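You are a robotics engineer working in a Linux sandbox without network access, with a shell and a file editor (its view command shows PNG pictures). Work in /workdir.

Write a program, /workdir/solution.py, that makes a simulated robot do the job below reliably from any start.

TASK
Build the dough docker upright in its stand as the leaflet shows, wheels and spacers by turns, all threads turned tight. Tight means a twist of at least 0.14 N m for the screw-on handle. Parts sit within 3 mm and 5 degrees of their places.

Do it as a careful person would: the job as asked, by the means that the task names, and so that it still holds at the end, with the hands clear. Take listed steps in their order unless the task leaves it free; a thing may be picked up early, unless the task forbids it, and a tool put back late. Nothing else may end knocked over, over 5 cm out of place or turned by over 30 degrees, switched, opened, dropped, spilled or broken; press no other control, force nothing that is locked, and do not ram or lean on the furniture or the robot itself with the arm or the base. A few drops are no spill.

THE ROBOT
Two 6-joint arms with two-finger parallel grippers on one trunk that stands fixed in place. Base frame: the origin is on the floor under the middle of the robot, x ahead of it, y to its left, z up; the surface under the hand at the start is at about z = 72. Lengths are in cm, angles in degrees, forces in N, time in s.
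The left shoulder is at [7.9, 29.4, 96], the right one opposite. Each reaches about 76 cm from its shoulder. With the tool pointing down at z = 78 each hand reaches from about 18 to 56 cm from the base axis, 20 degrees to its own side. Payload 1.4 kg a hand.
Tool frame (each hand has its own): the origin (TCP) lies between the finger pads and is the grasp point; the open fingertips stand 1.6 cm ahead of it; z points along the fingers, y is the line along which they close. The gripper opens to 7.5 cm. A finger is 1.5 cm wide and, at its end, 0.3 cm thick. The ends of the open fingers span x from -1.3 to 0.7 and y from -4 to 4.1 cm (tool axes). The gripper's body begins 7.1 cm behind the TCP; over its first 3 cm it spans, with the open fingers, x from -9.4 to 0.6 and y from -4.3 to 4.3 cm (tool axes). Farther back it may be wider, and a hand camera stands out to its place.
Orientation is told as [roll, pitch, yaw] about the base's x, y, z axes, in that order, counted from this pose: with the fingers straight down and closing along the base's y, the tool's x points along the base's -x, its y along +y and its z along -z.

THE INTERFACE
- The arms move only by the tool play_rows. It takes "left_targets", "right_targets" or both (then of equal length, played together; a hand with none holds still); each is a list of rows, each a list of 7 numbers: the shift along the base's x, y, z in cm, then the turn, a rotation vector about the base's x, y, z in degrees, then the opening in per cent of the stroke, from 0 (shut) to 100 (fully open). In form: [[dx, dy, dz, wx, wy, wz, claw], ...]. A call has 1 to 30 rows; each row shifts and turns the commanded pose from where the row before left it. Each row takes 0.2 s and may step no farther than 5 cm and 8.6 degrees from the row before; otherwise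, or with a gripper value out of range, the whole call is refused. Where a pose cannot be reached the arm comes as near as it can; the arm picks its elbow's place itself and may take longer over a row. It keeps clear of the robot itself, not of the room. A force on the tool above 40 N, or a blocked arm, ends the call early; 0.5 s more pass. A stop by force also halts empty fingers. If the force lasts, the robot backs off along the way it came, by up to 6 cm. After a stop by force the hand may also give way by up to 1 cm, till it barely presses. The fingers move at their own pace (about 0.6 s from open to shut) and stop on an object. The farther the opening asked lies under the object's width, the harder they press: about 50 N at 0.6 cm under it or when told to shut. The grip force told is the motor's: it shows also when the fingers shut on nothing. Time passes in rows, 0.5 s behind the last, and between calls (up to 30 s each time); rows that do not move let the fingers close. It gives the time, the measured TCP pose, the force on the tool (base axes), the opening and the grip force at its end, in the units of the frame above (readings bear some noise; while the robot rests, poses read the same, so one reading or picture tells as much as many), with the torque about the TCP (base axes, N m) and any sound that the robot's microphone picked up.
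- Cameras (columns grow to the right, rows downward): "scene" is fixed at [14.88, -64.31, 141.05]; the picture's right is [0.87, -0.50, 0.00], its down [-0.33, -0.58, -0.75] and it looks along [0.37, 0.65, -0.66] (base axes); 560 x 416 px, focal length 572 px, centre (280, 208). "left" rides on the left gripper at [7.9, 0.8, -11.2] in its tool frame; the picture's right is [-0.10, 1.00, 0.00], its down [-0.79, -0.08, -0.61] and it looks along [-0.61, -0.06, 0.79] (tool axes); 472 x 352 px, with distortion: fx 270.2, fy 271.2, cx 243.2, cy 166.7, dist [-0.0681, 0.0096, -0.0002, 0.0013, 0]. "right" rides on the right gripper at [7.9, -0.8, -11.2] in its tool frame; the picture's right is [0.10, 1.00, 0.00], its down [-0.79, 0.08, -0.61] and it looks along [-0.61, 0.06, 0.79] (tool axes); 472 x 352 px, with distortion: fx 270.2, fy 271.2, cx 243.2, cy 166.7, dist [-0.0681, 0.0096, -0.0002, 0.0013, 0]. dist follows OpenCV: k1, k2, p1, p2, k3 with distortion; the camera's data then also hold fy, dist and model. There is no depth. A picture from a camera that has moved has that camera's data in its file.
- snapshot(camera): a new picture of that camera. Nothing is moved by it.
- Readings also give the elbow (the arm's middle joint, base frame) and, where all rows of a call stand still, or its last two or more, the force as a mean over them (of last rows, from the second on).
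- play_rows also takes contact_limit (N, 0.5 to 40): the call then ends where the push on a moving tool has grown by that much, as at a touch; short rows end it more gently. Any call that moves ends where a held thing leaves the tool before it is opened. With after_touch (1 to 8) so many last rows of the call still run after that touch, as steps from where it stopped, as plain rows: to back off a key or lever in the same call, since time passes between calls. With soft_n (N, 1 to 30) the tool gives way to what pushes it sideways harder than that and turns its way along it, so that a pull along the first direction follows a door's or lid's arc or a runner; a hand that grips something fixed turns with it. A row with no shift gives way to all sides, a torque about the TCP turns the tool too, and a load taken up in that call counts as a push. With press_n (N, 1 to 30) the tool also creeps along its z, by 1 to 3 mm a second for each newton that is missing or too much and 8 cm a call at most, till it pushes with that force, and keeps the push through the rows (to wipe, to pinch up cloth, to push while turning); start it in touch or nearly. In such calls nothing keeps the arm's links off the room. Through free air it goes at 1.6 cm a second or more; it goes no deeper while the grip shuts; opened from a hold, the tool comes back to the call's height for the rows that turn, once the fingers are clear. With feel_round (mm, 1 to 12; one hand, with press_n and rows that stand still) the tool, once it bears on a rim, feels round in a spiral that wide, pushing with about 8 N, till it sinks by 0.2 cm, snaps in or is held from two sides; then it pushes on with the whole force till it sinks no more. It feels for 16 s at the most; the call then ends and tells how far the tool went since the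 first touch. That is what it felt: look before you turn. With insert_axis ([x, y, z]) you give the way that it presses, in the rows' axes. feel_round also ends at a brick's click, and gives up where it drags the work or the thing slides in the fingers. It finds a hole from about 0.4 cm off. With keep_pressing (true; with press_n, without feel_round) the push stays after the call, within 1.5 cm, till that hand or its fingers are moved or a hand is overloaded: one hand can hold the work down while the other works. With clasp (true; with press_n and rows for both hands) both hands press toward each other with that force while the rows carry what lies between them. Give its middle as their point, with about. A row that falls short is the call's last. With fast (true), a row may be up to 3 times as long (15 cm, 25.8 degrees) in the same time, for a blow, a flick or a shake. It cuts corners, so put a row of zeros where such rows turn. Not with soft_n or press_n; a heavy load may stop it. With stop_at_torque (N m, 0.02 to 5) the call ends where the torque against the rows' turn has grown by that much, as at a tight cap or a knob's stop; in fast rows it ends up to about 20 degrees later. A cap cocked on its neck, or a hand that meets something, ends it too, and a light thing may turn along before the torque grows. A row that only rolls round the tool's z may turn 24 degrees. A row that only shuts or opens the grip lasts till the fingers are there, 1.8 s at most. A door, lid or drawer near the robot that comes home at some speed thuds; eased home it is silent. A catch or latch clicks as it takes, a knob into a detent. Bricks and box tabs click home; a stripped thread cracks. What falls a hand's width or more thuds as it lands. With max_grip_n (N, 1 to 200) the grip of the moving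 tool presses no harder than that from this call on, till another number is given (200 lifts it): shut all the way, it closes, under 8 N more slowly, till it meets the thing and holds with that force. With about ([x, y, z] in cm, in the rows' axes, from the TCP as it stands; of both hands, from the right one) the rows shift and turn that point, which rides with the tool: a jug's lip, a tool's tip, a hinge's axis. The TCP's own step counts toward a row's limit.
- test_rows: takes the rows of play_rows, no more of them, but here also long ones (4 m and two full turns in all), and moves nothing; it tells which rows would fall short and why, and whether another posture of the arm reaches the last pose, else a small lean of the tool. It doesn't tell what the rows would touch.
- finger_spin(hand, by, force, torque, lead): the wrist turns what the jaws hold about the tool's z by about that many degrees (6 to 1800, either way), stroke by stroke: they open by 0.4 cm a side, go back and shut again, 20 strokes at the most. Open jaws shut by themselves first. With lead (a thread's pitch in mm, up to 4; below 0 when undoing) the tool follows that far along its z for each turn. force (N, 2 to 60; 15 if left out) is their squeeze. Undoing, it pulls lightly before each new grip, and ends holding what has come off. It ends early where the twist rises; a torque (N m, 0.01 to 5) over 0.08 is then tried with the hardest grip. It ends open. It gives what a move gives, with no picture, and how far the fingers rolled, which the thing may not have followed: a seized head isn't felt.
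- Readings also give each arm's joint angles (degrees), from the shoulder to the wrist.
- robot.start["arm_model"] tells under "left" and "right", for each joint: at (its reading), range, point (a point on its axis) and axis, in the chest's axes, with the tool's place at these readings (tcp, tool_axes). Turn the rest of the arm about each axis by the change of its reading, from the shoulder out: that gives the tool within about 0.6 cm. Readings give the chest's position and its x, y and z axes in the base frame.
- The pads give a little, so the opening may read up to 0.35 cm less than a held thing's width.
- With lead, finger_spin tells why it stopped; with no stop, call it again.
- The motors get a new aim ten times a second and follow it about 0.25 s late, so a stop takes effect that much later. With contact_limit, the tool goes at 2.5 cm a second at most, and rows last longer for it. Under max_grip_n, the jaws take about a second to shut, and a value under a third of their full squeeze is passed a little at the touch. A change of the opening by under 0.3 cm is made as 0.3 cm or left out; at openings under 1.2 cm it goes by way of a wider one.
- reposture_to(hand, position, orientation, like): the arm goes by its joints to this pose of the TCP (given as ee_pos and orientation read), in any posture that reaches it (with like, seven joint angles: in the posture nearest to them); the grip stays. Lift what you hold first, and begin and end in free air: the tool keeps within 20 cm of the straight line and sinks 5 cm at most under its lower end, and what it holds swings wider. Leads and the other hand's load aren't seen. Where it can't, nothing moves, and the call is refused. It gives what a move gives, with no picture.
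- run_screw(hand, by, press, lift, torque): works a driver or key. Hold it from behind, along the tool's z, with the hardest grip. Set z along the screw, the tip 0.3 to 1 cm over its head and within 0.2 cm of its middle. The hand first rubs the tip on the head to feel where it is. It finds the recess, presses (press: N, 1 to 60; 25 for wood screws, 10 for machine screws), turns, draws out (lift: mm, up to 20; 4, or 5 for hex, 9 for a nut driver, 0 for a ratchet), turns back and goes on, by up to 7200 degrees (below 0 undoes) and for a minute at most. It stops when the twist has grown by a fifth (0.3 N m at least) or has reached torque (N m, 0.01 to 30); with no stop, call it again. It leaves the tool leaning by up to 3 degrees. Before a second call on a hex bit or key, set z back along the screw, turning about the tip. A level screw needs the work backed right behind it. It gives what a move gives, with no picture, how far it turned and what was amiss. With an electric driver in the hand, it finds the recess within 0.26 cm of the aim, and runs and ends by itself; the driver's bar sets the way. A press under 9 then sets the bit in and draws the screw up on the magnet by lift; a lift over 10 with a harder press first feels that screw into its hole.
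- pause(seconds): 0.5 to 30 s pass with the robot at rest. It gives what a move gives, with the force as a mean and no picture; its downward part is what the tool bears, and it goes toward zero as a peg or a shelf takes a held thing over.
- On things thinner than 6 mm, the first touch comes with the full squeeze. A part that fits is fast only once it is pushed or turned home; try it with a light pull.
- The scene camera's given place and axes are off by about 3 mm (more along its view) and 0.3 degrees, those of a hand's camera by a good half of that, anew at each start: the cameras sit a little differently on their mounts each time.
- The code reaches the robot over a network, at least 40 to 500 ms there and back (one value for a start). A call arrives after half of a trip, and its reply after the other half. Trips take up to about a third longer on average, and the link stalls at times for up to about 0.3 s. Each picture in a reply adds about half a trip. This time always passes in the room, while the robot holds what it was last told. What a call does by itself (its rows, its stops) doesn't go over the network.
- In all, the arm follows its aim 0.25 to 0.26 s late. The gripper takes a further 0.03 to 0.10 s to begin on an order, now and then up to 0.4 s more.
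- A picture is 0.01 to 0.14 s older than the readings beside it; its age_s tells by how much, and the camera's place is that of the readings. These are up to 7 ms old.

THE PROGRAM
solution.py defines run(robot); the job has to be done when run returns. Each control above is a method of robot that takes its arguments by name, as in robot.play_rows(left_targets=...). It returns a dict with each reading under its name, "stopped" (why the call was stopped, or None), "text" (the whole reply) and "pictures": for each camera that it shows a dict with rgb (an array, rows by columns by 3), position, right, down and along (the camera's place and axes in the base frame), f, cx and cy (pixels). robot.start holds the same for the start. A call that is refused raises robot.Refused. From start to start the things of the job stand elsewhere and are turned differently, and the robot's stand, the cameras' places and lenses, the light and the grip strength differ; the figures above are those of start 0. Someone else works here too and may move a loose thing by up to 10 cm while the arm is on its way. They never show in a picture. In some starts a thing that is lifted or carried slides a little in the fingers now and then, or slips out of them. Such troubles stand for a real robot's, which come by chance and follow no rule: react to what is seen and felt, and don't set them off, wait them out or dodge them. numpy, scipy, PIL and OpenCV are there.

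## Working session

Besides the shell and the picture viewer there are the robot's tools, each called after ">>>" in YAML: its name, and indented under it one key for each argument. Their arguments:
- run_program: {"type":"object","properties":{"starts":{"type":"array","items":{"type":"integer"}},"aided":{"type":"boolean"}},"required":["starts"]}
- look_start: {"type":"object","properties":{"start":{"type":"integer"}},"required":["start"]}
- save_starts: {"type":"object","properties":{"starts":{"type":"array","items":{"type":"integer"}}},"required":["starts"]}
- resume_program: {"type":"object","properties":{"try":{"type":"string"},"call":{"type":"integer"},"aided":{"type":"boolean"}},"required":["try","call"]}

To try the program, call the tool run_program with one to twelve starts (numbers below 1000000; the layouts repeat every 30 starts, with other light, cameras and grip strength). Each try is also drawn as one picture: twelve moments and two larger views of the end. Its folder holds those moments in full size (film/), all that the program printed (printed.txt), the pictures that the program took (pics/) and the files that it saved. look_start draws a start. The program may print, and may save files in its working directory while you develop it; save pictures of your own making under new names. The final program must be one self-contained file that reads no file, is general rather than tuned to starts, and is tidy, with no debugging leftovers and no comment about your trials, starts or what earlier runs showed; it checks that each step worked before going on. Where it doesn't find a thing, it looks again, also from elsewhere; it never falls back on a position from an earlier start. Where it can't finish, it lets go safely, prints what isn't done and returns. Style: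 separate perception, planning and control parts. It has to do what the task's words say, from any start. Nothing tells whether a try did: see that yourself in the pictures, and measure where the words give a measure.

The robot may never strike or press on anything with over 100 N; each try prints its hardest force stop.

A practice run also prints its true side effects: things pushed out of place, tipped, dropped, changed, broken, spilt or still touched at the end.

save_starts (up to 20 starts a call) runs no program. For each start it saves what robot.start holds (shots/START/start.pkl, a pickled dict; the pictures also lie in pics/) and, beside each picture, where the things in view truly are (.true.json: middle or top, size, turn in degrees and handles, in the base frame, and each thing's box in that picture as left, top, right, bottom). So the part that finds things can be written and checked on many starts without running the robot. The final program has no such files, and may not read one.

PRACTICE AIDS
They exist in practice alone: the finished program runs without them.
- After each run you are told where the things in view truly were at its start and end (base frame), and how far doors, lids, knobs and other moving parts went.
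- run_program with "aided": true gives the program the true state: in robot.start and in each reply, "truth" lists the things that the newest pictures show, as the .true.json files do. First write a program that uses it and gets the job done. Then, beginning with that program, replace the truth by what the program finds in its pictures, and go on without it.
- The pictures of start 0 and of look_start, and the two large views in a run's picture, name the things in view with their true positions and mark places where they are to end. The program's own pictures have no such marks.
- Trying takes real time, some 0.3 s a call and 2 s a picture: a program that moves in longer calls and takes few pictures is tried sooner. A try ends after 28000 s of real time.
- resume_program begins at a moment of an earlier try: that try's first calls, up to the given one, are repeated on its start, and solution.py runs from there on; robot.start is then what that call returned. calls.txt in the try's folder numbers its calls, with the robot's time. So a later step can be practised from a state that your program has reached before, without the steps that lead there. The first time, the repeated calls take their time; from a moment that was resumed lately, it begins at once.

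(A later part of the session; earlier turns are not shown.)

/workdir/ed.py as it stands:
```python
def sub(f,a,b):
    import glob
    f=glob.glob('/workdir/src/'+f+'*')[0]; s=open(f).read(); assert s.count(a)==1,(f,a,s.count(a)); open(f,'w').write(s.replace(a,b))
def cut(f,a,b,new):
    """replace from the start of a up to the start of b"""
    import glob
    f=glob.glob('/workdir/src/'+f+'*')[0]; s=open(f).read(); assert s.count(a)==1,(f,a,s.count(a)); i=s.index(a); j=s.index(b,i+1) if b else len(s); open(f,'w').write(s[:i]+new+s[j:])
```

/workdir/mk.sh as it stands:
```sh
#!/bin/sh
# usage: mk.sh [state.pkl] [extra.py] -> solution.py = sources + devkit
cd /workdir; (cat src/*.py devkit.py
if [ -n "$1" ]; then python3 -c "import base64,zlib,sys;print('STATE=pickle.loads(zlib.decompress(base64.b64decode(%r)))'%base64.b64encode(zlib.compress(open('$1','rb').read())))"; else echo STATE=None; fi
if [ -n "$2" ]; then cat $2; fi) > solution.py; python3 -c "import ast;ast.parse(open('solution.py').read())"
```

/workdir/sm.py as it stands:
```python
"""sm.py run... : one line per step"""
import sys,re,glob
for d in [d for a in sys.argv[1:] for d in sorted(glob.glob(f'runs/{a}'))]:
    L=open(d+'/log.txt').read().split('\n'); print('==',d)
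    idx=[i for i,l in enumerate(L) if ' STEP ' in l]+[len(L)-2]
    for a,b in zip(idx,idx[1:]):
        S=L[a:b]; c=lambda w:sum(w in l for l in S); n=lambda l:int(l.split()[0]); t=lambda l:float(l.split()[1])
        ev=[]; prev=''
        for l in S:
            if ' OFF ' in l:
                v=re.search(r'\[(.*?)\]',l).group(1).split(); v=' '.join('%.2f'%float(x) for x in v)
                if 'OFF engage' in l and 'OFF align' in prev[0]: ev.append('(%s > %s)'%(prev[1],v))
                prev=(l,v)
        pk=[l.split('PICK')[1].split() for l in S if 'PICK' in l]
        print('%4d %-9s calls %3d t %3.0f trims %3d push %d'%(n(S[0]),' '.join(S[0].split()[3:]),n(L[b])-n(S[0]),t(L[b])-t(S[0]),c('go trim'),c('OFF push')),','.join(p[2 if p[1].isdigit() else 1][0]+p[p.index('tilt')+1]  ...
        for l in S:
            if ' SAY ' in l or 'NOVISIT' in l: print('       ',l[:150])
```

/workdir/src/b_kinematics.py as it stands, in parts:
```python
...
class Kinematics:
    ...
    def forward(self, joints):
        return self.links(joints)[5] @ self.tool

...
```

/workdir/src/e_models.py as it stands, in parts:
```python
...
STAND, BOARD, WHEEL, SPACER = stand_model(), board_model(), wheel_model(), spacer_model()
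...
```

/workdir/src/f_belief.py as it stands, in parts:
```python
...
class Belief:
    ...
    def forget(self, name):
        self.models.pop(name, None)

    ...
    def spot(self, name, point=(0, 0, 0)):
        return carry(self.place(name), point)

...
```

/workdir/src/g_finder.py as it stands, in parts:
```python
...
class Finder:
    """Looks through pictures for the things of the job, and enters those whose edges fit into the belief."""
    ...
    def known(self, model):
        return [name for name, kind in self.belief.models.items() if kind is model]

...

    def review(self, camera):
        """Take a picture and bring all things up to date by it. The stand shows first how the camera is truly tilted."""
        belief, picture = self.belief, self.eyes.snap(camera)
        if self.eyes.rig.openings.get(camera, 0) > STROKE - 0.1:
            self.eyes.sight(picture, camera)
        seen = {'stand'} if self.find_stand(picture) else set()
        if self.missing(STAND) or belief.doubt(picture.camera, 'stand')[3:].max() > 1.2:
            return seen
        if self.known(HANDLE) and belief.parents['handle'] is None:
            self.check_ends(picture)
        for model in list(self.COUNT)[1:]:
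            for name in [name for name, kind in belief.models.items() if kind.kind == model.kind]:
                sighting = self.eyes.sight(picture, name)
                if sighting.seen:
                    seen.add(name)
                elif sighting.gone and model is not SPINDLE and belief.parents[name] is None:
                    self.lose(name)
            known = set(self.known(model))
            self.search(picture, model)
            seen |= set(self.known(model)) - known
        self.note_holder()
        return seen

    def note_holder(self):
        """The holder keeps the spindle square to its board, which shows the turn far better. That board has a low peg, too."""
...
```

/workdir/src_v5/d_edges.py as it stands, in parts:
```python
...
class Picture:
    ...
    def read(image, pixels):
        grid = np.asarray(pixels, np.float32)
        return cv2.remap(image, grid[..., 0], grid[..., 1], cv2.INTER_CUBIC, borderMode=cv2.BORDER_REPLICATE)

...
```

```bash
cd /workdir && python3 - <<'E'
from ed import *
sub('g_finder','''    def review(self, camera):''','''    def drop_doubles(self):
        """A ring that was first put down for the wrong place may have been entered once more."""
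        loose = [name for model in (WHEEL, SPACER) for name in self.known(model) if self.belief.parents[name] is None]
        for first, second in itertools.combinations(loose, 2):
            if np.linalg.norm(self.belief.spot(first) - self.belief.spot(second)) < 0.9:
                self.belief.forget(second)

    def review(self, camera):''')
sub('g_finder','''        self.note_holder()
        return seen''','''        self.drop_doubles()
        self.note_holder()
        return seen & set(belief.models)''')
E
grep -l "left the tool" runs/*/log.txt; grep -n "slipped\|left the tool\|thud" runs/*/log.txt | cut -c1-200; cat slides.py; python3 slides.py '02[1457]_*' 2>&1 | tail -40
```

```text
runs/025_start70/log.txt
runs/024_start43/log.txt:256: 116  178.1 SAY TEXT heard: thud
runs/025_start70/log.txt:1009: 565  722.0 SAY TEXT stopped in row 4 (right hand): the held thing left the tool; the commanded pose is now the measured one
runs/025_start70/log.txt:1010: 566  723.3 SAY a part slipped out of the right hand.
"""slides.py run... : changes of held things in the hand, between pictures"""
exec(open('ov.py').read().split("if __name__")[0])
for d in [d for a in sys.argv[1:] for d in sorted(glob.glob(f'runs/{a}'))]:
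    start,P=pickle.load(open(d+'/pics.pkl','rb')); last={}; out=[]
    for p in P:
        st=pickle.loads(p['belief']); held={n:st['d']['values'][n] for n in st['models'] if st['d']['parents'][n] in HANDS}
        for n,v in held.items():
            if n in last:
                dv=np.linalg.norm(v[:3,3]-last[n][:3,3]); ax=0 if n=='handle' else 2; da=angle_between(v[:3,ax],last[n][:3,ax])
                if dv>(.6 if n=='spindle' else .3) or da>5: out.append('%d %s %.1f/%.0f'%(p['n'],n,dv,da))
        last=held
    print(d,'; '.join(out)[:400])
runs/021_start1 
runs/021_start14 55 spindle 1.0/4; 77 spindle 0.6/2; 170 spindle 0.8/2; 299 spacer 1 0.4/1; 347 wheel 3 0.6/1; 357 wheel 3 0.6/1; 588 spacer 3 0.3/1
runs/021_start3 229 wheel 1 0.3/1; 692 wheel 0 0.4/0; 734 handle 0.4/2; 737 handle 0.4/4
runs/021_start6 
runs/024_start35 777 handle 0.4/1
runs/024_start36 417 spacer 3 0.3/1; 624 handle 0.3/6; 1223 handle 0.2/7; 1229 handle 0.3/10; 1235 handle 0.1/7
runs/024_start37 
runs/024_start43 486 wheel 1 0.4/0; 543 handle 0.3/1; 731 handle 0.3/1
runs/025_start63 383 spacer 0 0.3/1
runs/025_start64 317 spacer 3 0.2/9
runs/025_start68 59 spindle 1.1/2; 61 spindle 0.8/1; 770 handle 0.3/4; 801 handle 0.2/6; 806 handle 0.3/4
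runs/025_start70 355 spacer 1 0.3/0; 518 wheel 0 0.4/1
runs/025_start75 105 spindle 1.0/3; 163 spindle 1.3/4; 188 spindle 2.1/8; 244 spindle 2.1/8; 284 spindle 2.1/7
runs/025_start80 575 handle 0.4/1
runs/025_start84 
runs/025_start87 511 handle 1.1/8
runs/027_start104 88 wheel 2 0.7/3; 91 wheel 2 0.6/2; 360 spacer 3 0.3/0
runs/027_start105 66 spindle 0.6/2; 98 wheel 3 0.3/0
runs/027_start111 312 spacer 1 0.3/1
runs/027_start117 
runs/027_start93 465 spacer 3 0.2/5
runs/027_start96 295 wheel 1 0.5/1; 368 spacer 1 0.5/8; 394 spacer 1 0.4/2; 489 spacer 2 0.2/11; 512 spacer 2 0.4/2; 699 handle 0.3/1; 743 handle 1.3/2
runs/027_start98 
runs/027_start99 502 handle 0.4/7; 508 handle 0.5/1
```

```bash
cd /workdir && cat fake.py
```

```text
exec(open('dbg.py').read())
import sys,traceback,os
SHIFT=float(os.environ.get('SHIFT',0))
class Fake:
    class Refused(Exception): pass
    def __init__(self,s):
        self.start=start_of(s); self.K={h:Kinematics(self.start['arm_model'][h],self.start['chest position']) for h in HANDS}
        self.cmd={h:tool_reading(self.start,h) for h in HANDS}; self.q={h:self.K[h].solve(self.cmd[h]) for h in HANDS}; self.w={h:7.5 for h in HANDS}
        self.mount={h:inverse(self.cmd[h])@Picture(self.start['pictures'][h]).pose for h in HANDS}; self.calls=self.pics=self.rows=self.strokes=0
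        T=truth_of(s); self.T=[]; rng=np.random.default_rng(s)
        for n,m in(('docker stand',STAND),('docker spindle',SPINDLE),('spiked wheel board',BOARD),('docker parts board',BOARD),('spiked wheel',WHEEL),('red spacer',SPACER),('screw-on handle',HANDLE)):
            for t in T.get(n,[]):
                c=np.array(t['centre']); R=rotation([0,0,t['yaw']+90*(m is BOARD) if m is not HANDLE else rng.uniform(0,360)])
                if m in(STAND,BOARD,SPINDLE): c[2]=72+(m is SPINDLE)
                if m is STAND and SHIFT: c[0]=np.clip(c[0]+SHIFT,24,58)
                self.T.append([m,pose(c,R),t['tilt']])
        boards=[p for m,p,_ in self.T if m is BOARD]
        for e in self.T:
            if e[0] in(WHEEL,SPACER,HANDLE):
                tilt=abs(90-e[2]) if e[0] is HANDLE else min(e[2],180-e[2])
                if tilt>2 and boards:
                    b=min(boards,key=lambda b:np.linalg.norm(b[:2,3]-e[1][:2,3])); l=carry(inverse(b),e[1][:3,3])[:2]; k=np.argmax(np.abs(l)-[16,13.5]); out=b[:3,k]*np.sign(l[k])
                    e[1]=pose(e[1][:3,3],rotation(np.cross(UP,out)*tilt)@e[1][:3,:3])
        self.short={m.kind:c-sum(e[0] is m for e in self.T) for m,c in Finder.COUNT.items() if c>sum(e[0] is m for e in self.T)}
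        for m,c in Finder.COUNT.items():
            while sum(e[0] is m for e in self.T)<c and m is not BOARD:
                p=np.array([rng.uniform(25,55),rng.uniform(15,48)*(1 if m is WHEEL else -1),0])
                d=min(BOARD.blocks[0].moved(b).distance(p+[0,0,72.99]) for b in boards)
                if min(np.linalg.norm(e[1][:2,3]-p[:2]) for e in self.T if e[0] is not BOARD)>9 and (d>4 or d<0): self.T.append([m,pose(p+[0,0,72+(d<0)+m.height/2]),0])
    def play_rows(self,stop_at_torque=None,**k):
        self.calls+=1; stopped=None; text=''
        for h in HANDS:
            rows=k.get(h+'_targets',[]); assert len(rows)<=30
            for r in rows:
                self.rows+=1; assert np.linalg.norm(r[:3])<=5 and np.linalg.norm(r[3:6])<=8.6 and 0<=r[6]<=100
                self.cmd[h]=pose(self.cmd[h][:3,3]+r[:3],rotation(r[3:6])@self.cmd[h][:3,:3]); q=self.K[h].solve(self.cmd[h])
                if np.isnan(q).any() or (q<self.K[h].range[:,0]).any() or (q>self.K[h].range[:,1]).any(): text='as far as the arm can'; print('   LIMIT',h,q); self.cmd[h]=self.K[h].forward(self.q[h]); break
                b=Rig.BAND*[1,np.linalg.norm(self.cmd[h][:2,3]-self.K[h].points[0][:2])/50,1,1,1,1]; self.q[h]=np.clip(self.q[h],q-b,q+b); self.w[h]=r[6]*.075
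            if rows and self.w[h]==0:
                B=self.job.belief; p=self.K[h].forward(self.q[h])[:3,3]
                near=[(min(b.moved(B.place(n)).distance(p) for b in m.blocks)-(B.parents[n]==h)*99,m.width) for n,m in B.models.items() if m.width]
                self.w[h]=min(near)[1]-.08
        if stop_at_torque:
            self.strokes+=1
            if self.strokes>24: stopped='the torque grew'; self.cmd={h:self.K[h].forward(self.q[h]) for h in HANDS}
        r=dict(stopped=stopped,text=text,time_s=self.rows*.2+self.calls*.7)
        for h in HANDS:
            T=self.K[h].forward(self.q[h]); r[h+'_ee_pos']=T[:3,3]; r[h+'_orientation']=Rotation.from_matrix(T[:3,:3]@FINGERS_DOWN.T).as_euler('xyz',degrees=True); r[h+'_width']=self.w[h]
        return r
    def snapshot(self,camera):
        self.pics+=1; d=dict(self.start['pictures'][camera])
        if camera in HANDS:
            C=self.K[camera].forward(self.q[camera])@self.mount[camera]; d.update(position=C[:3,3],right=C[:3,0],down=C[:3,1],along=C[:3,2])
        return dict(pictures={camera:d})
def outline(eyes,picture,name):
    return Outline(picture,eyes.belief.models[name].shape,eyes.belief.relative(name,picture.camera)[0],eyes.blockers(picture,name))
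def sight(self,picture,name,settled=False):
    if name in HANDS: return Sighting(True,False,False)
    o=outline(self,picture,name); return Sighting(o.length>40,False,False)
Eyes.sight=sight
def search(self,picture,model):
    B=self.belief
    for e in list(self.eyes.rig.robot.T):
        if e[0] is model and self.missing(model):
            name=next(n for n in([model.kind] if self.COUNT[model]==1 else [f'{model.kind} {k}' for k in range(5)]) if n not in B.models)
            B.put(name,e[1],[.01]*6,None,model); o=outline(self.eyes,picture,name)
            if o.share>(.3 if model is SPINDLE else .6) and o.length>50:
                self.eyes.rig.robot.T=[x for x in self.eyes.rig.robot.T if x is not e]
                if model is SPINDLE: B.put('holder',e[1],[.01]*6,None,HOLDER)
            else: B.forget(name)
Finder.search=search; Belief.doubt=lambda *a:np.zeros(6)
def wrap_note(cls,name,fn):
    f=getattr(cls,name)
    def g(self,*a,**k):
        r=f(self,*a,**k); fn(self,r,*a); return r
    setattr(cls,name,g)
OUT=[]
wrap_note(Picker,'pick',lambda self,r,*a:OUT.append('%s:%s%.1f'%(r.name[:3],r.hand[0],r.cost)))
wrap_note(Picker,'lay_down',lambda self,r,*a:OUT.append('LAY'))
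wrap_note(Scout,'survey',lambda self,r,*a:OUT.append('S%d'%self.rig.robot.pics))
wrap_note(Mover,'visit',lambda self,r,*a:r or OUT.append('!'+sys._getframe(2).f_code.co_name))
if __name__=='__main__':
  for s in map(int,sys.argv[1:]):
    t=time.time(); r=Fake(s); job=r.job=Job(r); OUT.clear()
    try: job.build(); job.let_go()
    except Setback as e: print('NOT DONE',e)
    except Exception: traceback.print_exc()
    print(s,*OUT,'calls',r.calls,'pics',r.pics,'t %d'%(r.rows*.2+r.calls*.7),'%.0fs'%(time.time()-t),flush=True)
```

```bash
cd /workdir && python3 - <<'E'
s=open('fake.py').read()
s=s.replace("""    def play_rows(self,stop_at_torque=None,**k):""","""    def reposture_to(self,hand,position,orientation,like):
        self.cmd[hand]=self.K[hand].forward(self.q[hand]); return self.play_rows()
    def play_rows(self,stop_at_torque=None,**k):""")
s=s.replace("r[h+'_width']=self.w[h]\n","r[h+'_width']=self.w[h]\n            r[h+'_joint angles']=np.insert(self.q[h],2,0); r[h+'_wrist_torque']=[0,0,.6*(self.strokes>24)]\n")
s=s.replace("Finder.search=search;","Finder.check_ends=lambda *a:0; Finder.search=search;")
open('fake.py','w').write(s)
E
(python3 fake.py 0 6 15 & python3 fake.py 96 3 20; wait) 2>&1 | cut -c1-260; ls shots | tr '\n' ' '
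```

```text
Traceback (most recent call last):
  File "/workdir/fake.py", line 87, in <module>
    t=time.time(); r=Fake(s); job=r.job=Job(r); OUT.clear()
                     ~~~~^^^
  File "/workdir/fake.py", line 7, in __init__
    self.start=start_of(s); self.K={h:Kinematics(self.start['arm_model'][h],self.start['chest position']) for h in HANDS}
               ~~~~~~~~^^^
  File "<string>", line 23, in start_of
FileNotFoundError: [Errno 2] No such file or directory: '/workdir/shots/96/start.pkl'
0 S10 spi:r0.8 whe:l0.1 spa:r0.1 whe:l0.1 spa:l0.6 whe:l0.1 spa:r0.6 whe:l0.5 spa:l0.9 whe:l0.9 han:r1.6 calls 314 pics 176 t 677 21s
6 S10 spi:r0.6 whe:l0.0 spa:r0.0 whe:l0.0 spa:r0.1 whe:l0.1 spa:r1.1 whe:l0.6 spa:r1.1 LAY spa:r0.0 whe:l0.9 han:r0.1 LAY han:l1.6 calls 338 pics 187 t 732 27s
15 S17 spi:r0.5 whe:l0.1 spa:r0.0 whe:l0.1 spa:r0.1 whe:l0.2 spa:r0.8 whe:l0.2 spa:r1.2 whe:l1.4 han:r2.6 calls 319 pics 182 t 693 28s
0 1 10 11 12 13 14 15 16 17 18 19 2 20 21 22 23 24 25 26 27 28 29 3 4 5 6 7 8 9 
```

```bash
cd /workdir && ./mk.sh
```

```text
(no output)
```

>>> run_program:
  starts: [126,129,135,140,134,128,147,123]
  aided: true

```text
start 126: the program ran to its end; ended at 933 s after 665 calls; force stops 0; side effects: none; picture: runs/029_start126/film.png
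truly, at the start (base frame, cm): docker stand middle [32.4, -11.3, 74.6], turned -62.0 degrees; docker spindle middle [36.4, -48.0, 83.9], turned -84.0 degrees; spiked wheel middle [25.4, 8.7, 73.9], turned 50.0 degrees; red spacer middle [47.9, -48.0, 73.5], turned -63.0 degrees; spiked wheel middle [28.5, 17.6, 73.9], turned 94.0 degrees; red spacer middle [21.1, -32.6, 73.5], turned -19.0 degrees; spiked wheel middle [46.2, 26.1, 73.9], turned -58.0 degrees; red spacer middle [25.2, -38.6, 73.5], turned -93.0 degrees; spiked wheel middle [37.6, 21.3, 73.9], turned -160.0 degrees; red spacer middle [45.7, -40.0, 73.5], turned -36.0 degrees; spiked wheel middle [44.1, 7.9, 73.9], turned 48.0 degrees; screw-on handle middle [36.5, -29.6, 74.2], turned -90.0 degrees; spiked wheel board middle [35.2, 16.9, 72.5], turned -86.0 degrees; docker parts board middle [33.7, -41.2, 73.7], turned -84.0 degrees; docker leaflet middle [65.2, -29.2, 85.3], turned -98.0 degrees
truly, at the end (base frame, cm): docker stand middle [32.4, -11.3, 74.6], turned -62.0 degrees; docker spindle middle [32.4, -11.3, 84.1], turned 27.0 degrees; spiked wheel middle [32.4, -11.3, 89.8], turned 86.0 degrees; red spacer middle [32.4, -11.3, 85.7], turned -4.0 degrees; spiked wheel middle [32.4, -11.3, 92.6], turned 56.0 degrees; red spacer middle [32.4, -11.3, 91.2], turned -20.0 degrees; spiked wheel middle [32.4, -11.3, 84.3], turned -112.0 degrees; red spacer middle [32.4, -11.3, 88.4], turned 52.0 degrees; spiked wheel middle [32.4, -11.3, 87.0], turned 158.0 degrees; red spacer middle [32.4, -11.3, 82.9], turned 16.0 degrees; spiked wheel middle [32.4, -11.3, 81.5], turned 24.0 degrees; screw-on handle middle [32.4, -11.3, 97.5], turned 169.0 degrees; docker parts board middle [33.8, -41.1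, 73.7], turned -84.0 degrees; red towel middle [39.9, 45.2, 74.2], its own corners [[35.6, 34.7, 74.6], [48.8, 38.7, 72.3], [40.9, 41.4, 78.0], [30.0, 56.0, 72.3]], 19% lying open; spiked wheel board middle [35.2, 16.9, 72.5], turned -86.0 degrees; docker leaflet middle [65.2, -29.2, 85.3], turned -98.0 degrees
[665] END t 933.4 cpu 102

start 129: the program ran to its end; ended at 1066 s after 616 calls; force stops 0; side effects: none; picture: runs/029_start129/film.png
truly, at the start (base frame, cm): docker stand middle [38.7, 5.0, 74.6], turned 49.0 degrees; docker spindle middle [37.5, -31.0, 83.9], turned -90.0 degrees; spiked wheel middle [30.9, 20.9, 73.9], turned 59.0 degrees; red spacer middle [48.0, -34.5, 73.5], turned -90.0 degrees; spiked wheel middle [26.1, 30.1, 73.9], turned -34.0 degrees; red spacer middle [31.8, -11.2, 73.5], turned 91.0 degrees; spiked wheel middle [48.5, 39.2, 73.9], turned 72.0 degrees; spiked wheel middle [42.0, 28.4, 73.9], turned 101.0 degrees; red spacer middle [45.5, -29.9, 73.5], turned -169.0 degrees; spiked wheel middle [40.5, 19.4, 73.6], turned -25.0 degrees; screw-on handle middle [25.2, -11.8, 74.2], turned 43.0 degrees; docker parts board middle [35.5, -24.0, 73.7], turned -90.0 degrees; spiked wheel board middle [35.0, 34.0, 72.5], turned -90.0 degrees; docker leaflet middle [63.9, -8.5, 85.3], turned -87.0 degrees
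truly, at the end (base frame, cm): docker stand middle [38.7, 5.0, 74.6], turned 49.0 degrees; docker spindle middle [38.7, 5.0, 84.1], turned -44.0 degrees; spiked wheel middle [38.7, 5.0, 89.8], turned 100.0 degrees; red spacer middle [38.7, 5.0, 88.4], turned -38.0 degrees; spiked wheel middle [38.7, 5.0, 92.6], turned -162.0 degrees; red spacer middle [38.7, 5.0, 82.9], turned 108.0 degrees; spiked wheel middle [38.7, 5.0, 81.5], turned 24.0 degrees; red spacer middle [38.7, 5.0, 91.2], turned 42.0 degrees; spiked wheel middle [38.7, 5.0, 84.3], turned 55.0 degrees; red spacer middle [38.7, 5.0, 85.7], turned -125.0 degrees; spiked wheel middle [38.7, 5.0, 87.0], turned -11.0 degrees; screw-on handle middle [38.7, 5.0, 97.5], turned -86.0 degrees; spiked wheel board middle [35.0, 34.0, 72.5], turned -90.0 degrees; docker parts board middle [35.5, -24.0, 73.7], turned -90.0 degrees; red towel middle [39.9, 60.2, 74.2], its own corners [[35.6, 49.7, 74.6], [48.8, 53.7, 72.3], [40.9, 56.4, 78.0], [30.0, 71.0, 72.3]], 19% lying open
[616] END t 1065.7 cpu 104

start 135: the program ran to its end; ended at 1102 s after 669 calls; force stops 0; side effects: none; picture: runs/029_start135/film.png
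truly, at the start (base frame, cm): docker stand middle [34.1, -5.2, 74.6], turned -81.0 degrees; docker spindle middle [35.6, -39.4, 83.9], turned -87.0 degrees; spiked wheel middle [30.0, 9.1, 73.5], turned -126.0 degrees; red spacer middle [46.3, -42.2, 73.5], turned -87.0 degrees; spiked wheel middle [25.6, 27.7, 73.9], turned 108.0 degrees; red spacer middle [31.8, -20.3, 73.5], turned 46.0 degrees; spiked wheel middle [45.8, 32.9, 73.9], turned -60.0 degrees; red spacer middle [20.8, -29.1, 73.5], turned 175.0 degrees; spiked wheel middle [38.0, 26.1, 73.9], turned -46.0 degrees; red spacer middle [47.7, -35.9, 73.5], turned 131.0 degrees; spiked wheel middle [44.2, 9.7, 73.6], turned 131.0 degrees; screw-on handle middle [44.7, -22.3, 74.2], turned 28.0 degrees; docker parts board middle [33.2, -32.5, 73.7], turned -87.0 degrees; spiked wheel board middle [34.6, 24.0, 72.5], turned -88.0 degrees; docker leaflet middle [70.2, -25.8, 85.3], turned -84.0 degrees
truly, at the end (base frame, cm): docker stand middle [34.1, -5.2, 74.6], turned -81.0 degrees; docker spindle middle [34.1, -5.2, 84.1], turned 7.0 degrees; spiked wheel middle [34.0, -5.2, 87.0], turned -108.0 degrees; red spacer middle [34.0, -5.2, 82.9], turned -27.0 degrees; spiked wheel middle [34.0, -5.2, 92.6], turned -26.0 degrees; red spacer middle [34.0, -5.2, 88.4], turned 11.0 degrees; spiked wheel middle [34.0, -5.2, 84.3], turned -117.0 degrees; red spacer middle [34.0, -5.2, 91.2], turned -175.0 degrees; spiked wheel middle [34.1, -5.2, 81.5], turned -84.0 degrees; red spacer middle [34.0, -5.2, 85.7], turned 175.0 degrees; spiked wheel middle [34.0, -5.2, 89.8], turned 134.0 degrees; screw-on handle middle [34.1, -5.2, 97.5], turned -94.0 degrees; docker parts board middle [33.2, -32.5, 73.7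], turned -87.0 degrees; spiked wheel board middle [34.6, 24.0, 72.5], turned -88.0 degrees; red towel middle [39.9, 50.2, 74.2], its own corners [[35.6, 39.7, 74.6], [48.8, 43.7, 72.3], [40.9, 46.4, 78.0], [30.0, 61.0, 72.3]], 19% lying open; docker leaflet middle [70.2, -25.8, 85.3], turned -84.0 degrees
[669] END t 1101.8 cpu 105

start 140: the program ran to its end; ended at 1583 s after 878 calls; force stops 0; side effects: none; picture: runs/029_start140/film.png
truly, at the start (base frame, cm): docker stand middle [47.9, -5.4, 74.6], turned 105.0 degrees; docker spindle middle [44.2, -39.6, 83.9], turned -91.0 degrees; spiked wheel middle [37.1, 9.1, 73.5], turned 115.0 degrees; red spacer middle [50.0, -40.2, 73.5], turned -82.0 degrees; spiked wheel middle [38.5, 28.2, 73.9], turned -143.0 degrees; red spacer middle [37.2, -21.5, 73.5], turned 86.0 degrees; spiked wheel middle [62.4, 29.9, 73.6], turned 60.0 degrees; red spacer middle [32.0, -32.6, 73.5], turned -36.0 degrees; spiked wheel middle [49.0, 21.1, 73.9], turned 153.0 degrees; red spacer middle [58.0, -37.7, 73.5], turned 84.0 degrees; spiked wheel middle [49.1, 10.0, 73.7], turned 50.0 degrees; screw-on handle middle [52.3, -33.0, 74.2], turned 59.0 degrees; docker parts board middle [42.3, -32.6, 73.7], turned -91.0 degrees; spiked wheel board middle [45.5, 24.0, 72.5], turned -90.0 degrees; docker leaflet middle [73.8, -33.1, 85.3], turned -96.0 degrees
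truly, at the end (base frame, cm): docker stand middle [47.9, -5.4, 74.6], turned 105.0 degrees; docker spindle middle [47.9, -5.4, 84.1], turned -75.0 degrees; spiked wheel middle [47.9, -5.4, 87.1], turned 132.0 degrees; red spacer middle [47.8, -5.4, 88.4], turned -41.0 degrees; spiked wheel middle [47.8, -5.4, 84.3], turned -178.0 degrees; red spacer middle [47.9, -5.4, 85.7], turned 101.0 degrees; spiked wheel middle [62.4, 29.9, 73.6], turned 60.0 degrees; red spacer middle [47.9, -5.4, 91.2], turned -49.0 degrees; spiked wheel middle [47.8, -5.4, 81.5], turned 116.0 degrees; red spacer middle [47.8, -5.4, 82.9], turned 126.0 degrees; spiked wheel middle [47.8, -5.4, 89.8], turned 82.0 degrees; screw-on handle middle [52.3, -33.0, 74.2], turned 65.0 degrees; docker parts board middle [42.3, -32.6, 73.7], turned -90.0 degrees; spiked wheel board middle [45.5, 24.0, 72.5], turned -90.0 degrees; red towel middle [49.9, 50.2, 74.2], its own corners [[45.6, 39.7, 74.6], [58.8, 43.7, 72.3], [50.9, 46.4, 78.0], [40.0, 60.9, 72.3]], 19% lying open
[84] the wheel cannot be brought to its seat as it is held.
[103] the wheel cannot be brought to its seat as it is held.
[560] no wheel was found.
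[613] no wheel was found.
[666] no wheel was found.
[719] no wheel was found.
[772] no wheel was found.
[825] no wheel was found.
[878] no wheel was found.
[878] Not done: the wheel could not be fitted. Still to fit: wheel, handle.
[878] END t 1582.6 cpu 422

start 134: the program ran to its end; ended at 1009 s after 692 calls; force stops 0; side effects: none; picture: runs/029_start134/film.png
truly, at the start (base frame, cm): docker stand middle [35.7, -5.8, 74.6], turned -177.0 degrees; docker spindle middle [36.9, -35.5, 83.9], turned -90.0 degrees; spiked wheel middle [26.9, 14.4, 73.5], turned 104.0 degrees; red spacer middle [45.1, -39.0, 73.5], turned 176.0 degrees; spiked wheel middle [25.5, 29.9, 73.9], turned 51.0 degrees; red spacer middle [22.2, -16.6, 73.5], turned 108.0 degrees; spiked wheel middle [52.5, 39.5, 73.6], turned -94.0 degrees; red spacer middle [26.5, -28.5, 73.5], turned 4.0 degrees; spiked wheel middle [35.6, 31.1, 73.9], turned -167.0 degrees; red spacer middle [48.3, -31.0, 73.5], turned 14.0 degrees; spiked wheel middle [45.0, 21.1, 73.9], turned 169.0 degrees; screw-on handle middle [30.9, -29.7, 74.2], turned 129.0 degrees; docker parts board middle [34.9, -28.5, 73.7], turned -90.0 degrees; spiked wheel board middle [35.5, 29.0, 72.5], turned -90.0 degrees; docker leaflet middle [67.0, -19.9, 85.3], turned -96.0 degrees
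truly, at the end (base frame, cm): docker stand middle [35.7, -5.8, 74.6], turned -177.0 degrees; docker spindle middle [35.7, -5.8, 84.1], turned -89.0 degrees; spiked wheel middle [35.7, -5.9, 81.5], turned 120.0 degrees; red spacer middle [35.8, -5.8, 85.7], turned -142.0 degrees; spiked wheel middle [35.7, -5.8, 89.8], turned 86.0 degrees; red spacer middle [35.7, -5.8, 88.4], turned 76.0 degrees; spiked wheel middle [35.7, -5.8, 92.6], turned -143.0 degrees; red spacer middle [35.7, -5.8, 91.2], turned 151.0 degrees; spiked wheel middle [35.7, -5.9, 84.3], turned 141.0 degrees; red spacer middle [35.7, -5.9, 82.9], turned 49.0 degrees; spiked wheel middle [35.7, -5.8, 87.0], turned 124.0 degrees; screw-on handle middle [35.7, -5.8, 97.5], turned -98.0 degrees; spiked wheel board middle [35.5, 29.0, 72.5], turned -90.0 degrees; docker parts board middle [34.9, -28.5, 73.7], turned -90.0 degrees; red towel middle [39.9, 55.2, 74.2], its own corners [[35.6, 44.7, 74.6], [48.8, 48.7, 72.3], [40.9, 51.4, 78.0], [30.0, 66.0, 72.3]], 19% lying open; docker leaflet middle [67.0, -19.9, 85.3], turned -96.0 degrees
[692] END t 1008.5 cpu 138

start 128: the program ran to its end; ended at 1126 s after 923 calls; force stops 0; side effects: none; picture: runs/029_start128/film.png
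truly, at the start (base frame, cm): docker stand middle [37.0, 1.9, 74.6], turned -95.0 degrees; docker spindle middle [35.3, -35.0, 83.9], turned -92.0 degrees; spiked wheel middle [29.0, 14.5, 73.6], turned 91.0 degrees; red spacer middle [44.0, -38.2, 73.5], turned 9.0 degrees; spiked wheel middle [26.1, 35.7, 73.9], turned -21.0 degrees; red spacer middle [21.1, -18.6, 73.5], turned 14.0 degrees; spiked wheel middle [49.3, 37.7, 73.9], turned 154.0 degrees; red spacer middle [34.6, -29.7, 73.5], turned -173.0 degrees; spiked wheel middle [39.3, 31.2, 73.9], turned -47.0 degrees; red spacer middle [47.2, -34.1, 73.5], turned -125.0 degrees; spiked wheel middle [45.8, 21.2, 73.9], turned 54.0 degrees; screw-on handle middle [32.5, -19.8, 74.2], turned -66.0 degrees; docker parts board middle [33.5, -27.9, 73.7], turned -92.0 degrees; spiked wheel board middle [35.8, 29.2, 72.5], turned -89.0 degrees; docker leaflet middle [67.2, -13.0, 85.3], turned -86.0 degrees
truly, at the end (base frame, cm): docker stand middle [37.0, 1.9, 74.6], turned -95.0 degrees; docker spindle middle [37.1, 1.9, 84.1], turned -5.0 degrees; spiked wheel middle [37.1, 1.9, 89.8], turned 108.0 degrees; red spacer middle [37.1, 1.9, 85.7], turned 74.0 degrees; spiked wheel middle [37.1, 1.9, 92.6], turned -7.0 degrees; red spacer middle [37.1, 1.9, 91.2], turned -46.0 degrees; spiked wheel middle [37.1, 1.9, 84.3], turned 98.0 degrees; red spacer middle [37.1, 1.9, 88.4], turned -72.0 degrees; spiked wheel middle [37.1, 1.9, 87.0], turned -88.0 degrees; red spacer middle [37.1, 1.9, 82.9], turned -73.0 degrees; spiked wheel middle [37.1, 1.9, 81.5], turned 17.0 degrees; screw-on handle middle [37.1, 1.9, 97.5], turned -84.0 degrees; spiked wheel board middle [35.8, 29.2, 72.5], turned -89.0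 degrees; docker parts board middle [33.5, -27.9, 73.7], turned -92.0 degrees; red towel middle [39.9, 55.2, 74.2], its own corners [[35.6, 44.7, 74.6], [48.8, 48.7, 72.3], [40.9, 51.4, 78.0], [30.0, 66.0, 72.3]], 19% lying open
[642] the handle does not go onto its seat.
[923] END t 1125.6 cpu 136

start 147: the program ran to its end; ended at 1171 s after 652 calls; force stops 0; side effects: none; picture: runs/029_start147/film.png
truly, at the start (base frame, cm): docker stand middle [36.0, -7.6, 74.6], turned -67.0 degrees; docker spindle middle [37.4, -43.2, 83.9], turned -87.0 degrees; spiked wheel middle [28.5, 14.6, 73.9], turned -90.0 degrees; red spacer middle [43.0, -43.3, 73.5], turned -112.0 degrees; spiked wheel middle [31.1, 23.6, 73.9], turned -12.0 degrees; red spacer middle [28.9, -22.5, 73.1], turned 15.0 degrees; spiked wheel middle [51.5, 30.9, 73.9], turned -122.0 degrees; red spacer middle [35.5, -35.9, 73.5], turned -170.0 degrees; spiked wheel middle [41.5, 24.1, 73.9], turned -38.0 degrees; red spacer middle [48.7, -38.8, 73.5], turned 20.0 degrees; spiked wheel middle [49.7, 11.0, 73.9], turned -5.0 degrees; screw-on handle middle [35.2, -31.6, 74.2], turned -42.0 degrees; docker parts board middle [35.0, -36.3, 73.7], turned -87.0 degrees; spiked wheel board middle [38.4, 21.5, 72.5], turned -80.0 degrees; docker leaflet middle [67.3, -30.1, 85.3], turned -103.0 degrees
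truly, at the end (base frame, cm): docker stand middle [36.0, -7.6, 74.6], turned -67.0 degrees; docker spindle middle [36.0, -7.6, 84.1], turned -70.0 degrees; spiked wheel middle [36.0, -7.6, 89.8], turned -120.0 degrees; red spacer middle [36.0, -7.6, 85.7], turned -70.0 degrees; spiked wheel middle [36.0, -7.6, 92.6], turned -118.0 degrees; red spacer middle [36.0, -7.6, 91.2], turned -11.0 degrees; spiked wheel middle [36.0, -7.6, 87.0], turned 175.0 degrees; red spacer middle [36.0, -7.6, 88.4], turned 166.0 degrees; spiked wheel middle [36.0, -7.6, 84.3], turned -78.0 degrees; red spacer middle [36.0, -7.5, 82.9], turned 53.0 degrees; spiked wheel middle [36.0, -7.6, 81.5], turned -36.0 degrees; screw-on handle middle [36.0, -7.6, 97.5], turned -101.0 degrees; docker parts board middle [35.0, -36.3, 73.7], turned -87.0 degrees; spiked wheel board middle [38.4, 21.5, 72.5], turned -80.0 degrees; red towel middle [39.9, 50.2, 74.2], its own corners [[35.6, 39.7, 74.6], [48.8, 43.7, 72.3], [40.9, 46.4, 78.0], [30.0, 61.0, 72.3]], 19% lying open; docker leaflet middle [67.3, -30.1, 85.3], turned -103.0 degrees
[377] the spacer is not where it was.
[652] END t 1171.2 cpu 90

start 123: the program ran to its end; ended at 1029 s after 623 calls; force stops 0; side effects: none; picture: runs/029_start123/film.png
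truly, at the start (base frame, cm): docker stand middle [37.9, -0.2, 74.6], turned 177.0 degrees; docker spindle middle [34.7, -33.6, 83.9], turned -89.0 degrees; spiked wheel middle [28.9, 14.2, 73.5], turned 105.0 degrees; red spacer middle [40.7, -36.7, 73.5], turned 33.0 degrees; spiked wheel middle [27.3, 29.8, 73.9], turned -152.0 degrees; red spacer middle [28.7, -20.8, 73.5], turned -165.0 degrees; spiked wheel middle [48.4, 33.4, 73.9], turned -92.0 degrees; red spacer middle [21.1, -27.4, 73.5], turned 56.0 degrees; spiked wheel middle [40.5, 31.3, 73.9], turned -147.0 degrees; red spacer middle [43.7, -29.1, 73.5], turned 74.0 degrees; spiked wheel middle [37.7, 18.4, 73.9], turned 37.0 degrees; screw-on handle middle [45.0, -16.7, 74.2], turned -65.0 degrees; docker parts board middle [32.6, -26.7, 73.7], turned -89.0 degrees; spiked wheel board middle [35.5, 29.0, 72.5], turned -90.0 degrees; docker leaflet middle [64.6, -20.7, 85.3], turned -92.0 degrees
truly, at the end (base frame, cm): docker stand middle [37.9, -0.2, 74.6], turned 177.0 degrees; docker spindle middle [37.9, -0.2, 84.1], turned -5.0 degrees; spiked wheel middle [37.9, -0.2, 87.0], turned 123.0 degrees; red spacer middle [37.9, -0.2, 85.7], turned 96.0 degrees; spiked wheel middle [37.9, -0.2, 89.8], turned -118.0 degrees; red spacer middle [37.9, -0.2, 88.4], turned 137.0 degrees; spiked wheel middle [37.9, -0.2, 81.5], turned -142.0 degrees; red spacer middle [37.9, -0.2, 91.2], turned 64.0 degrees; spiked wheel middle [37.9, -0.2, 92.6], turned -148.0 degrees; red spacer middle [37.9, -0.2, 82.9], turned 116.0 degrees; spiked wheel middle [37.9, -0.2, 84.3], turned 12.0 degrees; screw-on handle middle [37.9, -0.2, 97.5], turned -88.0 degrees; docker parts board middle [32.6, -26.7,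 73.7], turned -89.0 degrees; spiked wheel board middle [35.5, 29.0, 72.5], turned -90.0 degrees; red towel middle [39.9, 55.2, 74.2], its own corners [[35.6, 44.7, 74.6], [48.8, 48.7, 72.3], [40.9, 51.4, 78.0], [30.0, 66.0, 72.3]], 19% lying open; docker leaflet middle [64.6, -20.7, 85.3], turned -92.0 degrees
[71] the wheel is not where it was.
[623] END t 1028.5 cpu 102
```

```bash
cd /workdir; python3 sm.py '029_*' | grep -v '^ *[0-9]* \(wheel\|spacer\) [0-9] *calls  [345][0-9] ' ; awk '$1>=500 && $1<=562' runs/029_start140/log.txt | grep 'find\|go visit\|wheel' | cut -c1-110; grep 'find wheel' runs/029_start140/log.txt | head -30
```

```text
== runs/029_start123
  30 spindle 0 calls  39 t  53 trims   7 push 1 r20 
          71  126.2 SAY the wheel is not where it was.
 361 spacer 7  calls  60 t  80 trims   8 push 3 r18,r31 
 458 handle 9  calls 165 t 364 trims  23 push 0 r0 
== runs/029_start126
  30 spindle 0 calls  40 t  52 trims   8 push 1 r20 
 234 wheel 4   calls  64 t  63 trims  25 push 2 l31 
 382 spacer 7  calls  60 t  68 trims   9 push 2 r18,r31 
 475 handle 9  calls 190 t 350 trims  20 push 0 r0,l0 
== runs/029_start128
  30 spindle 0 calls  39 t  55 trims   7 push 1 r20 
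 453 handle 9  calls 470 t 550 trims 171 push 0 r0 
         642  714.3 SAY the handle does not go onto its seat.
== runs/029_start129
  30 spindle 0 calls  40 t  64 trims   8 push 1 r25 
 452 handle 9  calls 164 t 386 trims  13 push 0 r14,r0 
== runs/029_start134
  30 spindle 0 calls  38 t  45 trims   6 push 1 r20 
 242 wheel 4   calls  62 t  60 trims  21 push 2 l31 
 456 wheel 8   calls  69 t  87 trims  15 push 1 l31 
 525 handle 9  calls 167 t 343 trims  25 push 0 r14 
== runs/029_start135
  30 spindle 0 calls  37 t  55 trims   5 push 1 r20 
 379 spacer 7  calls  62 t  85 trims  11 push 2 r11,r31 
 481 handle 9  calls 188 t 400 trims  28 push 0 r0,r14 
== runs/029_start140
  30 spindle 0 calls  43 t  58 trims   9 push 1 r25 
  73 wheel 0   calls 108 t 137 trims  30 push 2 l31,l31,l31 
          84  145.3 SAY the wheel cannot be brought to its seat as it is held.
         103  171.9 SAY the wheel cannot be brought to its seat as it is held.
 226 wheel 2   calls  63 t  72 trims  22 push 2 l31 
 400 wheel 6   calls  67 t  72 trims  26 push 2 l31 
 507 wheel 8   calls 371 t 919 trims   0 push 0  
         560  796.2 SAY no wheel was found.
         613  928.4 SAY no wheel was found.
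         666 1060.7 SAY no wheel was found.
         719 1191.2 SAY no wheel was found.
         772 1320.5 SAY no wheel was found.
         825 1453.0 SAY no wheel was found.
         878 1582.6 SAY no wheel was found.
         878 1582.6 SAY Not done: the wheel could not be fitted. Still to fit: wheel, handle.
== runs/029_start147
  30 spindle 0 calls  39 t  63 trims   7 push 1 r20 
  69 wheel 0   calls  69 t  93 trims  28 push 2 l31 
         377  592.9 SAY the spacer is not where it was.
 464 handle 9  calls 188 t 444 trims  27 push 0 r0,r14 
 506  660.9   go visit left [ 30.13  33.03 100.87] miss [ 0.12  0.02 -0.13] F [-0.8 -0.1 -1.4] Tz -0.01 w 7.51
 507  663.6   go visit right [ 30.   -33.05 101.11] miss [-0.   -0.05  0.11] F [5.3 0.3 2.5] Tz -0.03 w 3.94
 507  663.6 STEP wheel 8
 507  663.6 VIEWS wheel
 508  666.7   go visit left [ 26.08  14.15 100.65] miss [0.08 0.16 0.15] F [0.5 0.3 0.1] Tz 0.02 w 7.51
 510  671.3   go visit left [ 26.12  29.25 100.34] miss [ 0.12  0.25 -0.16] F [ 2.8 -0.7  0.3] Tz 0.07 w 7.51
 512  674.6   go visit left [ 28.02  34.01 100.47] miss [ 0.02  0.01 -0.03] F [ 1.5 -1.1  0.6] Tz 0.02 w 7.51
 514  677.0   go visit left [ 29.99  32.98 100.9 ] miss [-0.01 -0.02 -0.1 ] F [-2.  -0.1 -1.2] Tz 0.06 w 7.51
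 515  680.1   go visit right [ 26.02 -14.14 100.47] miss [ 0.02 -0.14 -0.03] F [-2.9 -1.3 -1.6] Tz 0.01 w 7.51
 517  684.0   go visit right [ 26.   -28.94 100.52] miss [-0.    0.06  0.02] F [1.6 0.9 0.1] Tz -0.01 w 7.51
 519  687.6   go visit right [ 27.8  -33.94 100.45] miss [-0.2   0.06 -0.05] F [ 0.7  1.7 -0.4] Tz -0.05 w 7.5
 521  689.9   go visit right [ 29.82 -32.92 100.88] miss [-0.18  0.08 -0.12] F [-2.4 -0.2 -3.5] Tz 0.01 w 7.51
 523  694.3   go visit left [24.71 28.81 82.57] miss [ 0.06  0.04 -0.02] F [0.9 0.3 1.6] Tz 0.02 w 7.51
 525  699.6   go visit left [38.6  28.49 82.55] miss [-0.03 -0.13 -0.04] F [-3.8 -0.1 -0.6] Tz 0.0 w 7.51
 527  705.2   go visit left [52.38 28.3  82.64] miss [-0.24 -0.26  0.04] F [-10.8   0.3   0.6] Tz 0.01 w 7.51
 529  712.2   go visit left [25.11 43.79 82.57] miss [-0.05 -0.02 -0.03] F [ 3.6  2.2 -1.1] Tz 0.06 w 7.51
 531  717.7   go visit left [38.96 44.61 82.62] miss [0.15 0.   0.02] F [-6.5 -1.7 -0.6] Tz 0.01 w 7.51
 533  722.9   go visit left [51.78 44.61 82.04] miss [-0.04 -0.17 -0.14] F [-6.8 -2.3 -1.2] Tz 0.01 w 7.51
 535  729.4   go visit left [25.78 11.39 82.57] miss [-0.3   0.07 -0.03] F [ 2.5 -1.9  0.4] Tz -0.01 w 7.51
 537  733.5   go visit left [39.45 10.53 82.72] miss [ 0.05 -0.05  0.12] F [-6.   3.3  0.7] Tz -0.08 w 7.51
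 539  736.8   go visit left [51.33 10.95 81.64] miss [-0.14  0.15 -0.04] F [-8.8  3.8  0.2] Tz 0.0 w 7.51
 541  743.3   go visit left [ 29.98  33.07 101.04] miss [-0.02  0.07  0.04] F [2.9 0.5 1.8] Tz 0.05 w 7.51
 542  746.3   go visit right [ 24.87 -28.88  82.66] miss [0.21 0.02 0.07] F [-0.1 -0.7  0.8] Tz -0.01 w 7.51
 544  753.1   go visit right [ 38.51 -28.85  82.57] miss [-0.12 -0.08 -0.02] F [-3.9  0.5 -0.8] Tz 0.03 w 7.51
 546  757.9   go visit right [ 51.64 -28.71  82.06] miss [-0.07  0.03 -0.11] F [2.4 0.  0. ] Tz -0.02 w 7.51
 548  763.6   go visit right [ 24.89 -43.9   82.68] miss [-0.18  0.01  0.09] F [ 1.7  1.  -0.9] Tz -0.04 w 7.5
 549  763.6    find stand [ 32.4 -38.   73.2] 0.45 NO
 550  768.6   go visit right [ 38.68 -44.68  82.64] miss [-0.06  0.05  0.05] F [-4.3  1.5 -0.6] Tz 0.02 w 7.51
 552  773.4   go visit right [ 51.72 -44.7   82.26] miss [-0.05  0.21  0.09] F [ 4.1 -1.   0.5] Tz -0.03 w 7.5
 554  780.3   go visit right [ 26.07 -11.29  82.51] miss [-0.11  0.14 -0.08] F [ 3.5  3.  -0.1] Tz -0.08 w 7.5
 556  782.8   go visit right [ 37.27 -12.1   81.14] miss [ 0.02 -0.07  0.05] F [-3.1 -0.6  0.9] Tz 0.01 w 7.51
 558  790.5   go visit right [ 56.51 -17.18  78.88] miss [ 0.05 -0.06 -0.09] F [-9.  -0.6  1.1] Tz -0.04 w 7.5
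 560  796.2   go visit right [ 29.99 -32.93 101.13] miss [-0.01  0.07  0.13] F [3.6 0.4 0.4] Tz 0.04 w 7.51
 560  796.2 SAY no wheel was found.
 560  796.2 VIEWS wheel
 561  799.3   go visit left [ 25.92  14.1  100.58] miss [-0.08  0.1   0.08] F [-1.5  1.7 -1.4] Tz -0.05 w 7.51
   8   12.4    find wheel [50.1   9.65 74.5 ] 0.64 ok
   8   12.4    find wheel [46.5   9.05 74.5 ] 0.50 NO
  10   20.9    find wheel [37.65  8.75 74.5 ] 0.62 ok
  15   33.8    find wheel [39.45 28.4  74.5 ] 0.81 ok
  15   33.8    find wheel [50.1 21.2 74.5] 0.82 ok
  27   61.4    find wheel [35.4  8.3 74.5] 0.65 ok
 291  399.3    find wheel [49.95  9.8  74.5 ] 0.67 ok
 291  399.3    find wheel [47.4  8.3 74.5] 0.61 ok
```

```bash
cd /workdir && awk '$1>=522 && $1<=541' runs/029_start140/log.txt | cut -c1-120 | head -50; python3 ov.py 029_start140 511 526 528 534
```

```text
 522  689.9    see scene stand ok 0.84 len 489 share 0.89 surp 6 [ 1.29  0.36 -1.01  0.19 -0.03  0.27]
 522  689.9    see scene board 0 ok 0.94 len 542 share 0.78 surp 8 [ 0.36  0.67  0.24 -0.44  0.25  0.02]
 522  689.9    see scene board 1 ok 0.93 len 358 share 0.92 surp 4 [ 0.26 -0.13 -0.04 -0.28  0.   -0.3 ]
 522  689.9    see scene spindle ok 0.75/0.76 len 229 share 0.80 surp 1 [ 0.27 -0.12 -0.01  0.41  0.24  1.39]
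 522  689.9    see scene handle ok 0.88 len 134 share 1.00 surp 1 [-0.47  0.05  0.21  0.15  0.04  0.11]
 523  694.3   go visit left [24.71 28.81 82.57] miss [ 0.06  0.04 -0.02] F [0.9 0.3 1.6] Tz 0.02 w 7.51
 524  694.3    see left left ok 0.90 len 225 share 1.00 surp 0 [ 0.01 -0.   -0.02  0.05  0.   -0.05]
 524  694.3    see left stand ok 0.86 len 266 share 0.40 surp 3 [-0.17  0.21 -0.25  0.26 -0.36 -0.09]
 524  694.3    see left board 0 NO 0.95 len 32 share 0.06 surp 0 [ 0.02 -0.03 -0.05 -0.01 -0.04  0.01]
 524  694.3    see left board 1 ok 0.99 len 255 share 0.29 surp 1 [ 0.06 -0.08 -0.02 -0.   -0.02 -0.09]
 524  694.3    see left spindle ok 0.77 len 104 share 0.26 surp 0 [ 0.07  0.01  0.01  0.01 -0.01  2.84]
 525  699.6   go visit left [38.6  28.49 82.55] miss [-0.03 -0.13 -0.04] F [-3.8 -0.1 -0.6] Tz 0.0 w 7.51
 526  699.6    see left left ok 0.98 len 225 share 1.00 surp 0 [ 0.01  0.   -0.02  0.03  0.01 -0.01]
 526  699.6    see left stand ok 0.80 len 235 share 0.28 surp 3 [-0.17 -0.   -0.29  0.28  0.06  0.11]
 526  699.6    see left board 1 ok 0.99 len 231 share 0.26 surp 8 [-0.22  0.2   0.13  0.16  0.16  0.16]
 527  705.2   go visit left [52.38 28.3  82.64] miss [-0.24 -0.26  0.04] F [-10.8   0.3   0.6] Tz 0.01 w 7.51
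 528  705.2    see left left ok 0.95 len 225 share 1.00 surp 0 [ 0.02 -0.   -0.02  0.04 -0.03 -0.02]
 528  705.2    see left board 1 ok 0.92 len 333 share 0.38 surp 4 [-0.28  0.15  0.15 -0.04  0.35 -0.04]
 529  712.2   go visit left [25.11 43.79 82.57] miss [-0.05 -0.02 -0.03] F [ 3.6  2.2 -1.1] Tz 0.06 w 7.51
 530  712.2    see left left ok 0.98 len 225 share 1.00 surp 1 [ 0.02  0.   -0.03 -0.01 -0.03  0.01]
 530  712.2    see left board 1 ok 0.96 len 225 share 0.25 surp 2 [-0.15  0.09 -0.13 -0.    0.19  0.13]
 531  717.7   go visit left [38.96 44.61 82.62] miss [0.15 0.   0.02] F [-6.5 -1.7 -0.6] Tz 0.01 w 7.51
 532  717.7    see left left ok 0.85 len 225 share 1.00 surp 0 [ 0.01 -0.   -0.02  0.01  0.02  0.  ]
 532  717.7    see left board 1 ok 0.97 len 183 share 0.20 surp 1 [-0.24 -0.13 -0.12 -0.14  0.35 -0.14]
 533  722.9   go visit left [51.78 44.61 82.04] miss [-0.04 -0.17 -0.14] F [-6.8 -2.3 -1.2] Tz 0.01 w 7.51
 534  722.9    see left left ok 0.97 len 225 share 1.00 surp 0 [ 0.02  0.   -0.02  0.03  0.01 -0.03]
 534  722.9    see left board 1 ok 0.87 len 204 share 0.23 surp 1 [-0.02 -0.17  0.06 -0.    0.   -0.2 ]
 535  729.4   go visit left [25.78 11.39 82.57] miss [-0.3   0.07 -0.03] F [ 2.5 -1.9  0.4] Tz -0.01 w 7.51
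 536  729.4    see left left ok 0.88 len 225 share 1.00 surp 0 [ 0.01  0.   -0.02 -0.04  0.    0.04]
 536  729.4    see left stand ok 0.79 len 42 share 0.05 surp 1 [-0.34  0.01  0.31 -0.18  0.38 -0.18]
 536  729.4    see left board 1 ok 1.00 len 143 share 0.16 surp 4 [-0.05 -0.07 -0.17 -0.1   0.31  0.08]
 537  733.5   go visit left [39.45 10.53 82.72] miss [ 0.05 -0.05  0.12] F [-6.   3.3  0.7] Tz -0.08 w 7.51
 538  733.5    see left left ok 0.92 len 225 share 1.00 surp 0 [ 0.01 -0.   -0.01  0.08 -0.01 -0.06]
 538  733.5    see left stand ok 0.86 len 298 share 0.28 surp 4 [-0.03 -0.28 -0.11 -0.15  0.4   0.13]
 538  733.5    see left board 0 ok 1.00 len 117 share 0.15 surp 0 [ 0.    0.01  0.04  0.01 -0.05  0.03]
 538  733.5    see left board 1 ok 0.99 len 177 share 0.20 surp 2 [-0.04  0.04  0.14  0.15 -0.14  0.06]
 539  736.8   go visit left [51.33 10.95 81.64] miss [-0.14  0.15 -0.04] F [-8.8  3.8  0.2] Tz 0.0 w 7.51
 540  736.8    see left left ok 0.93 len 225 share 1.00 surp 1 [ 0.02  0.   -0.03  0.02 -0.    0.01]
 540  736.8    see left stand ok 0.80 len 815 share 0.78 surp 5 [ 0.01 -0.1   0.08 -0.48 -0.24  0.22]
 540  736.8    see left board 0 ok 0.71/0.72 len 91 share 0.14 surp 0 [-0.19 -0.08  0.   -0.   -0.01 -0.11]
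 540  736.8    see left board 1 ok 0.99 len 215 share 0.24 surp 2 [ 0.03  0.05  0.08  0.09 -0.1  -0.06]
 540  736.8    see left spindle ok 0.68/0.68 len 176 share 0.27 surp 0 [-0.03  0.01 -0.02 -0.01  0.06 -2.04]
 541  743.3   go visit left [ 29.98  33.07 101.04] miss [-0.02  0.07  0.04] F [2.9 0.5 1.8] Tz 0.05 w 7.51
```

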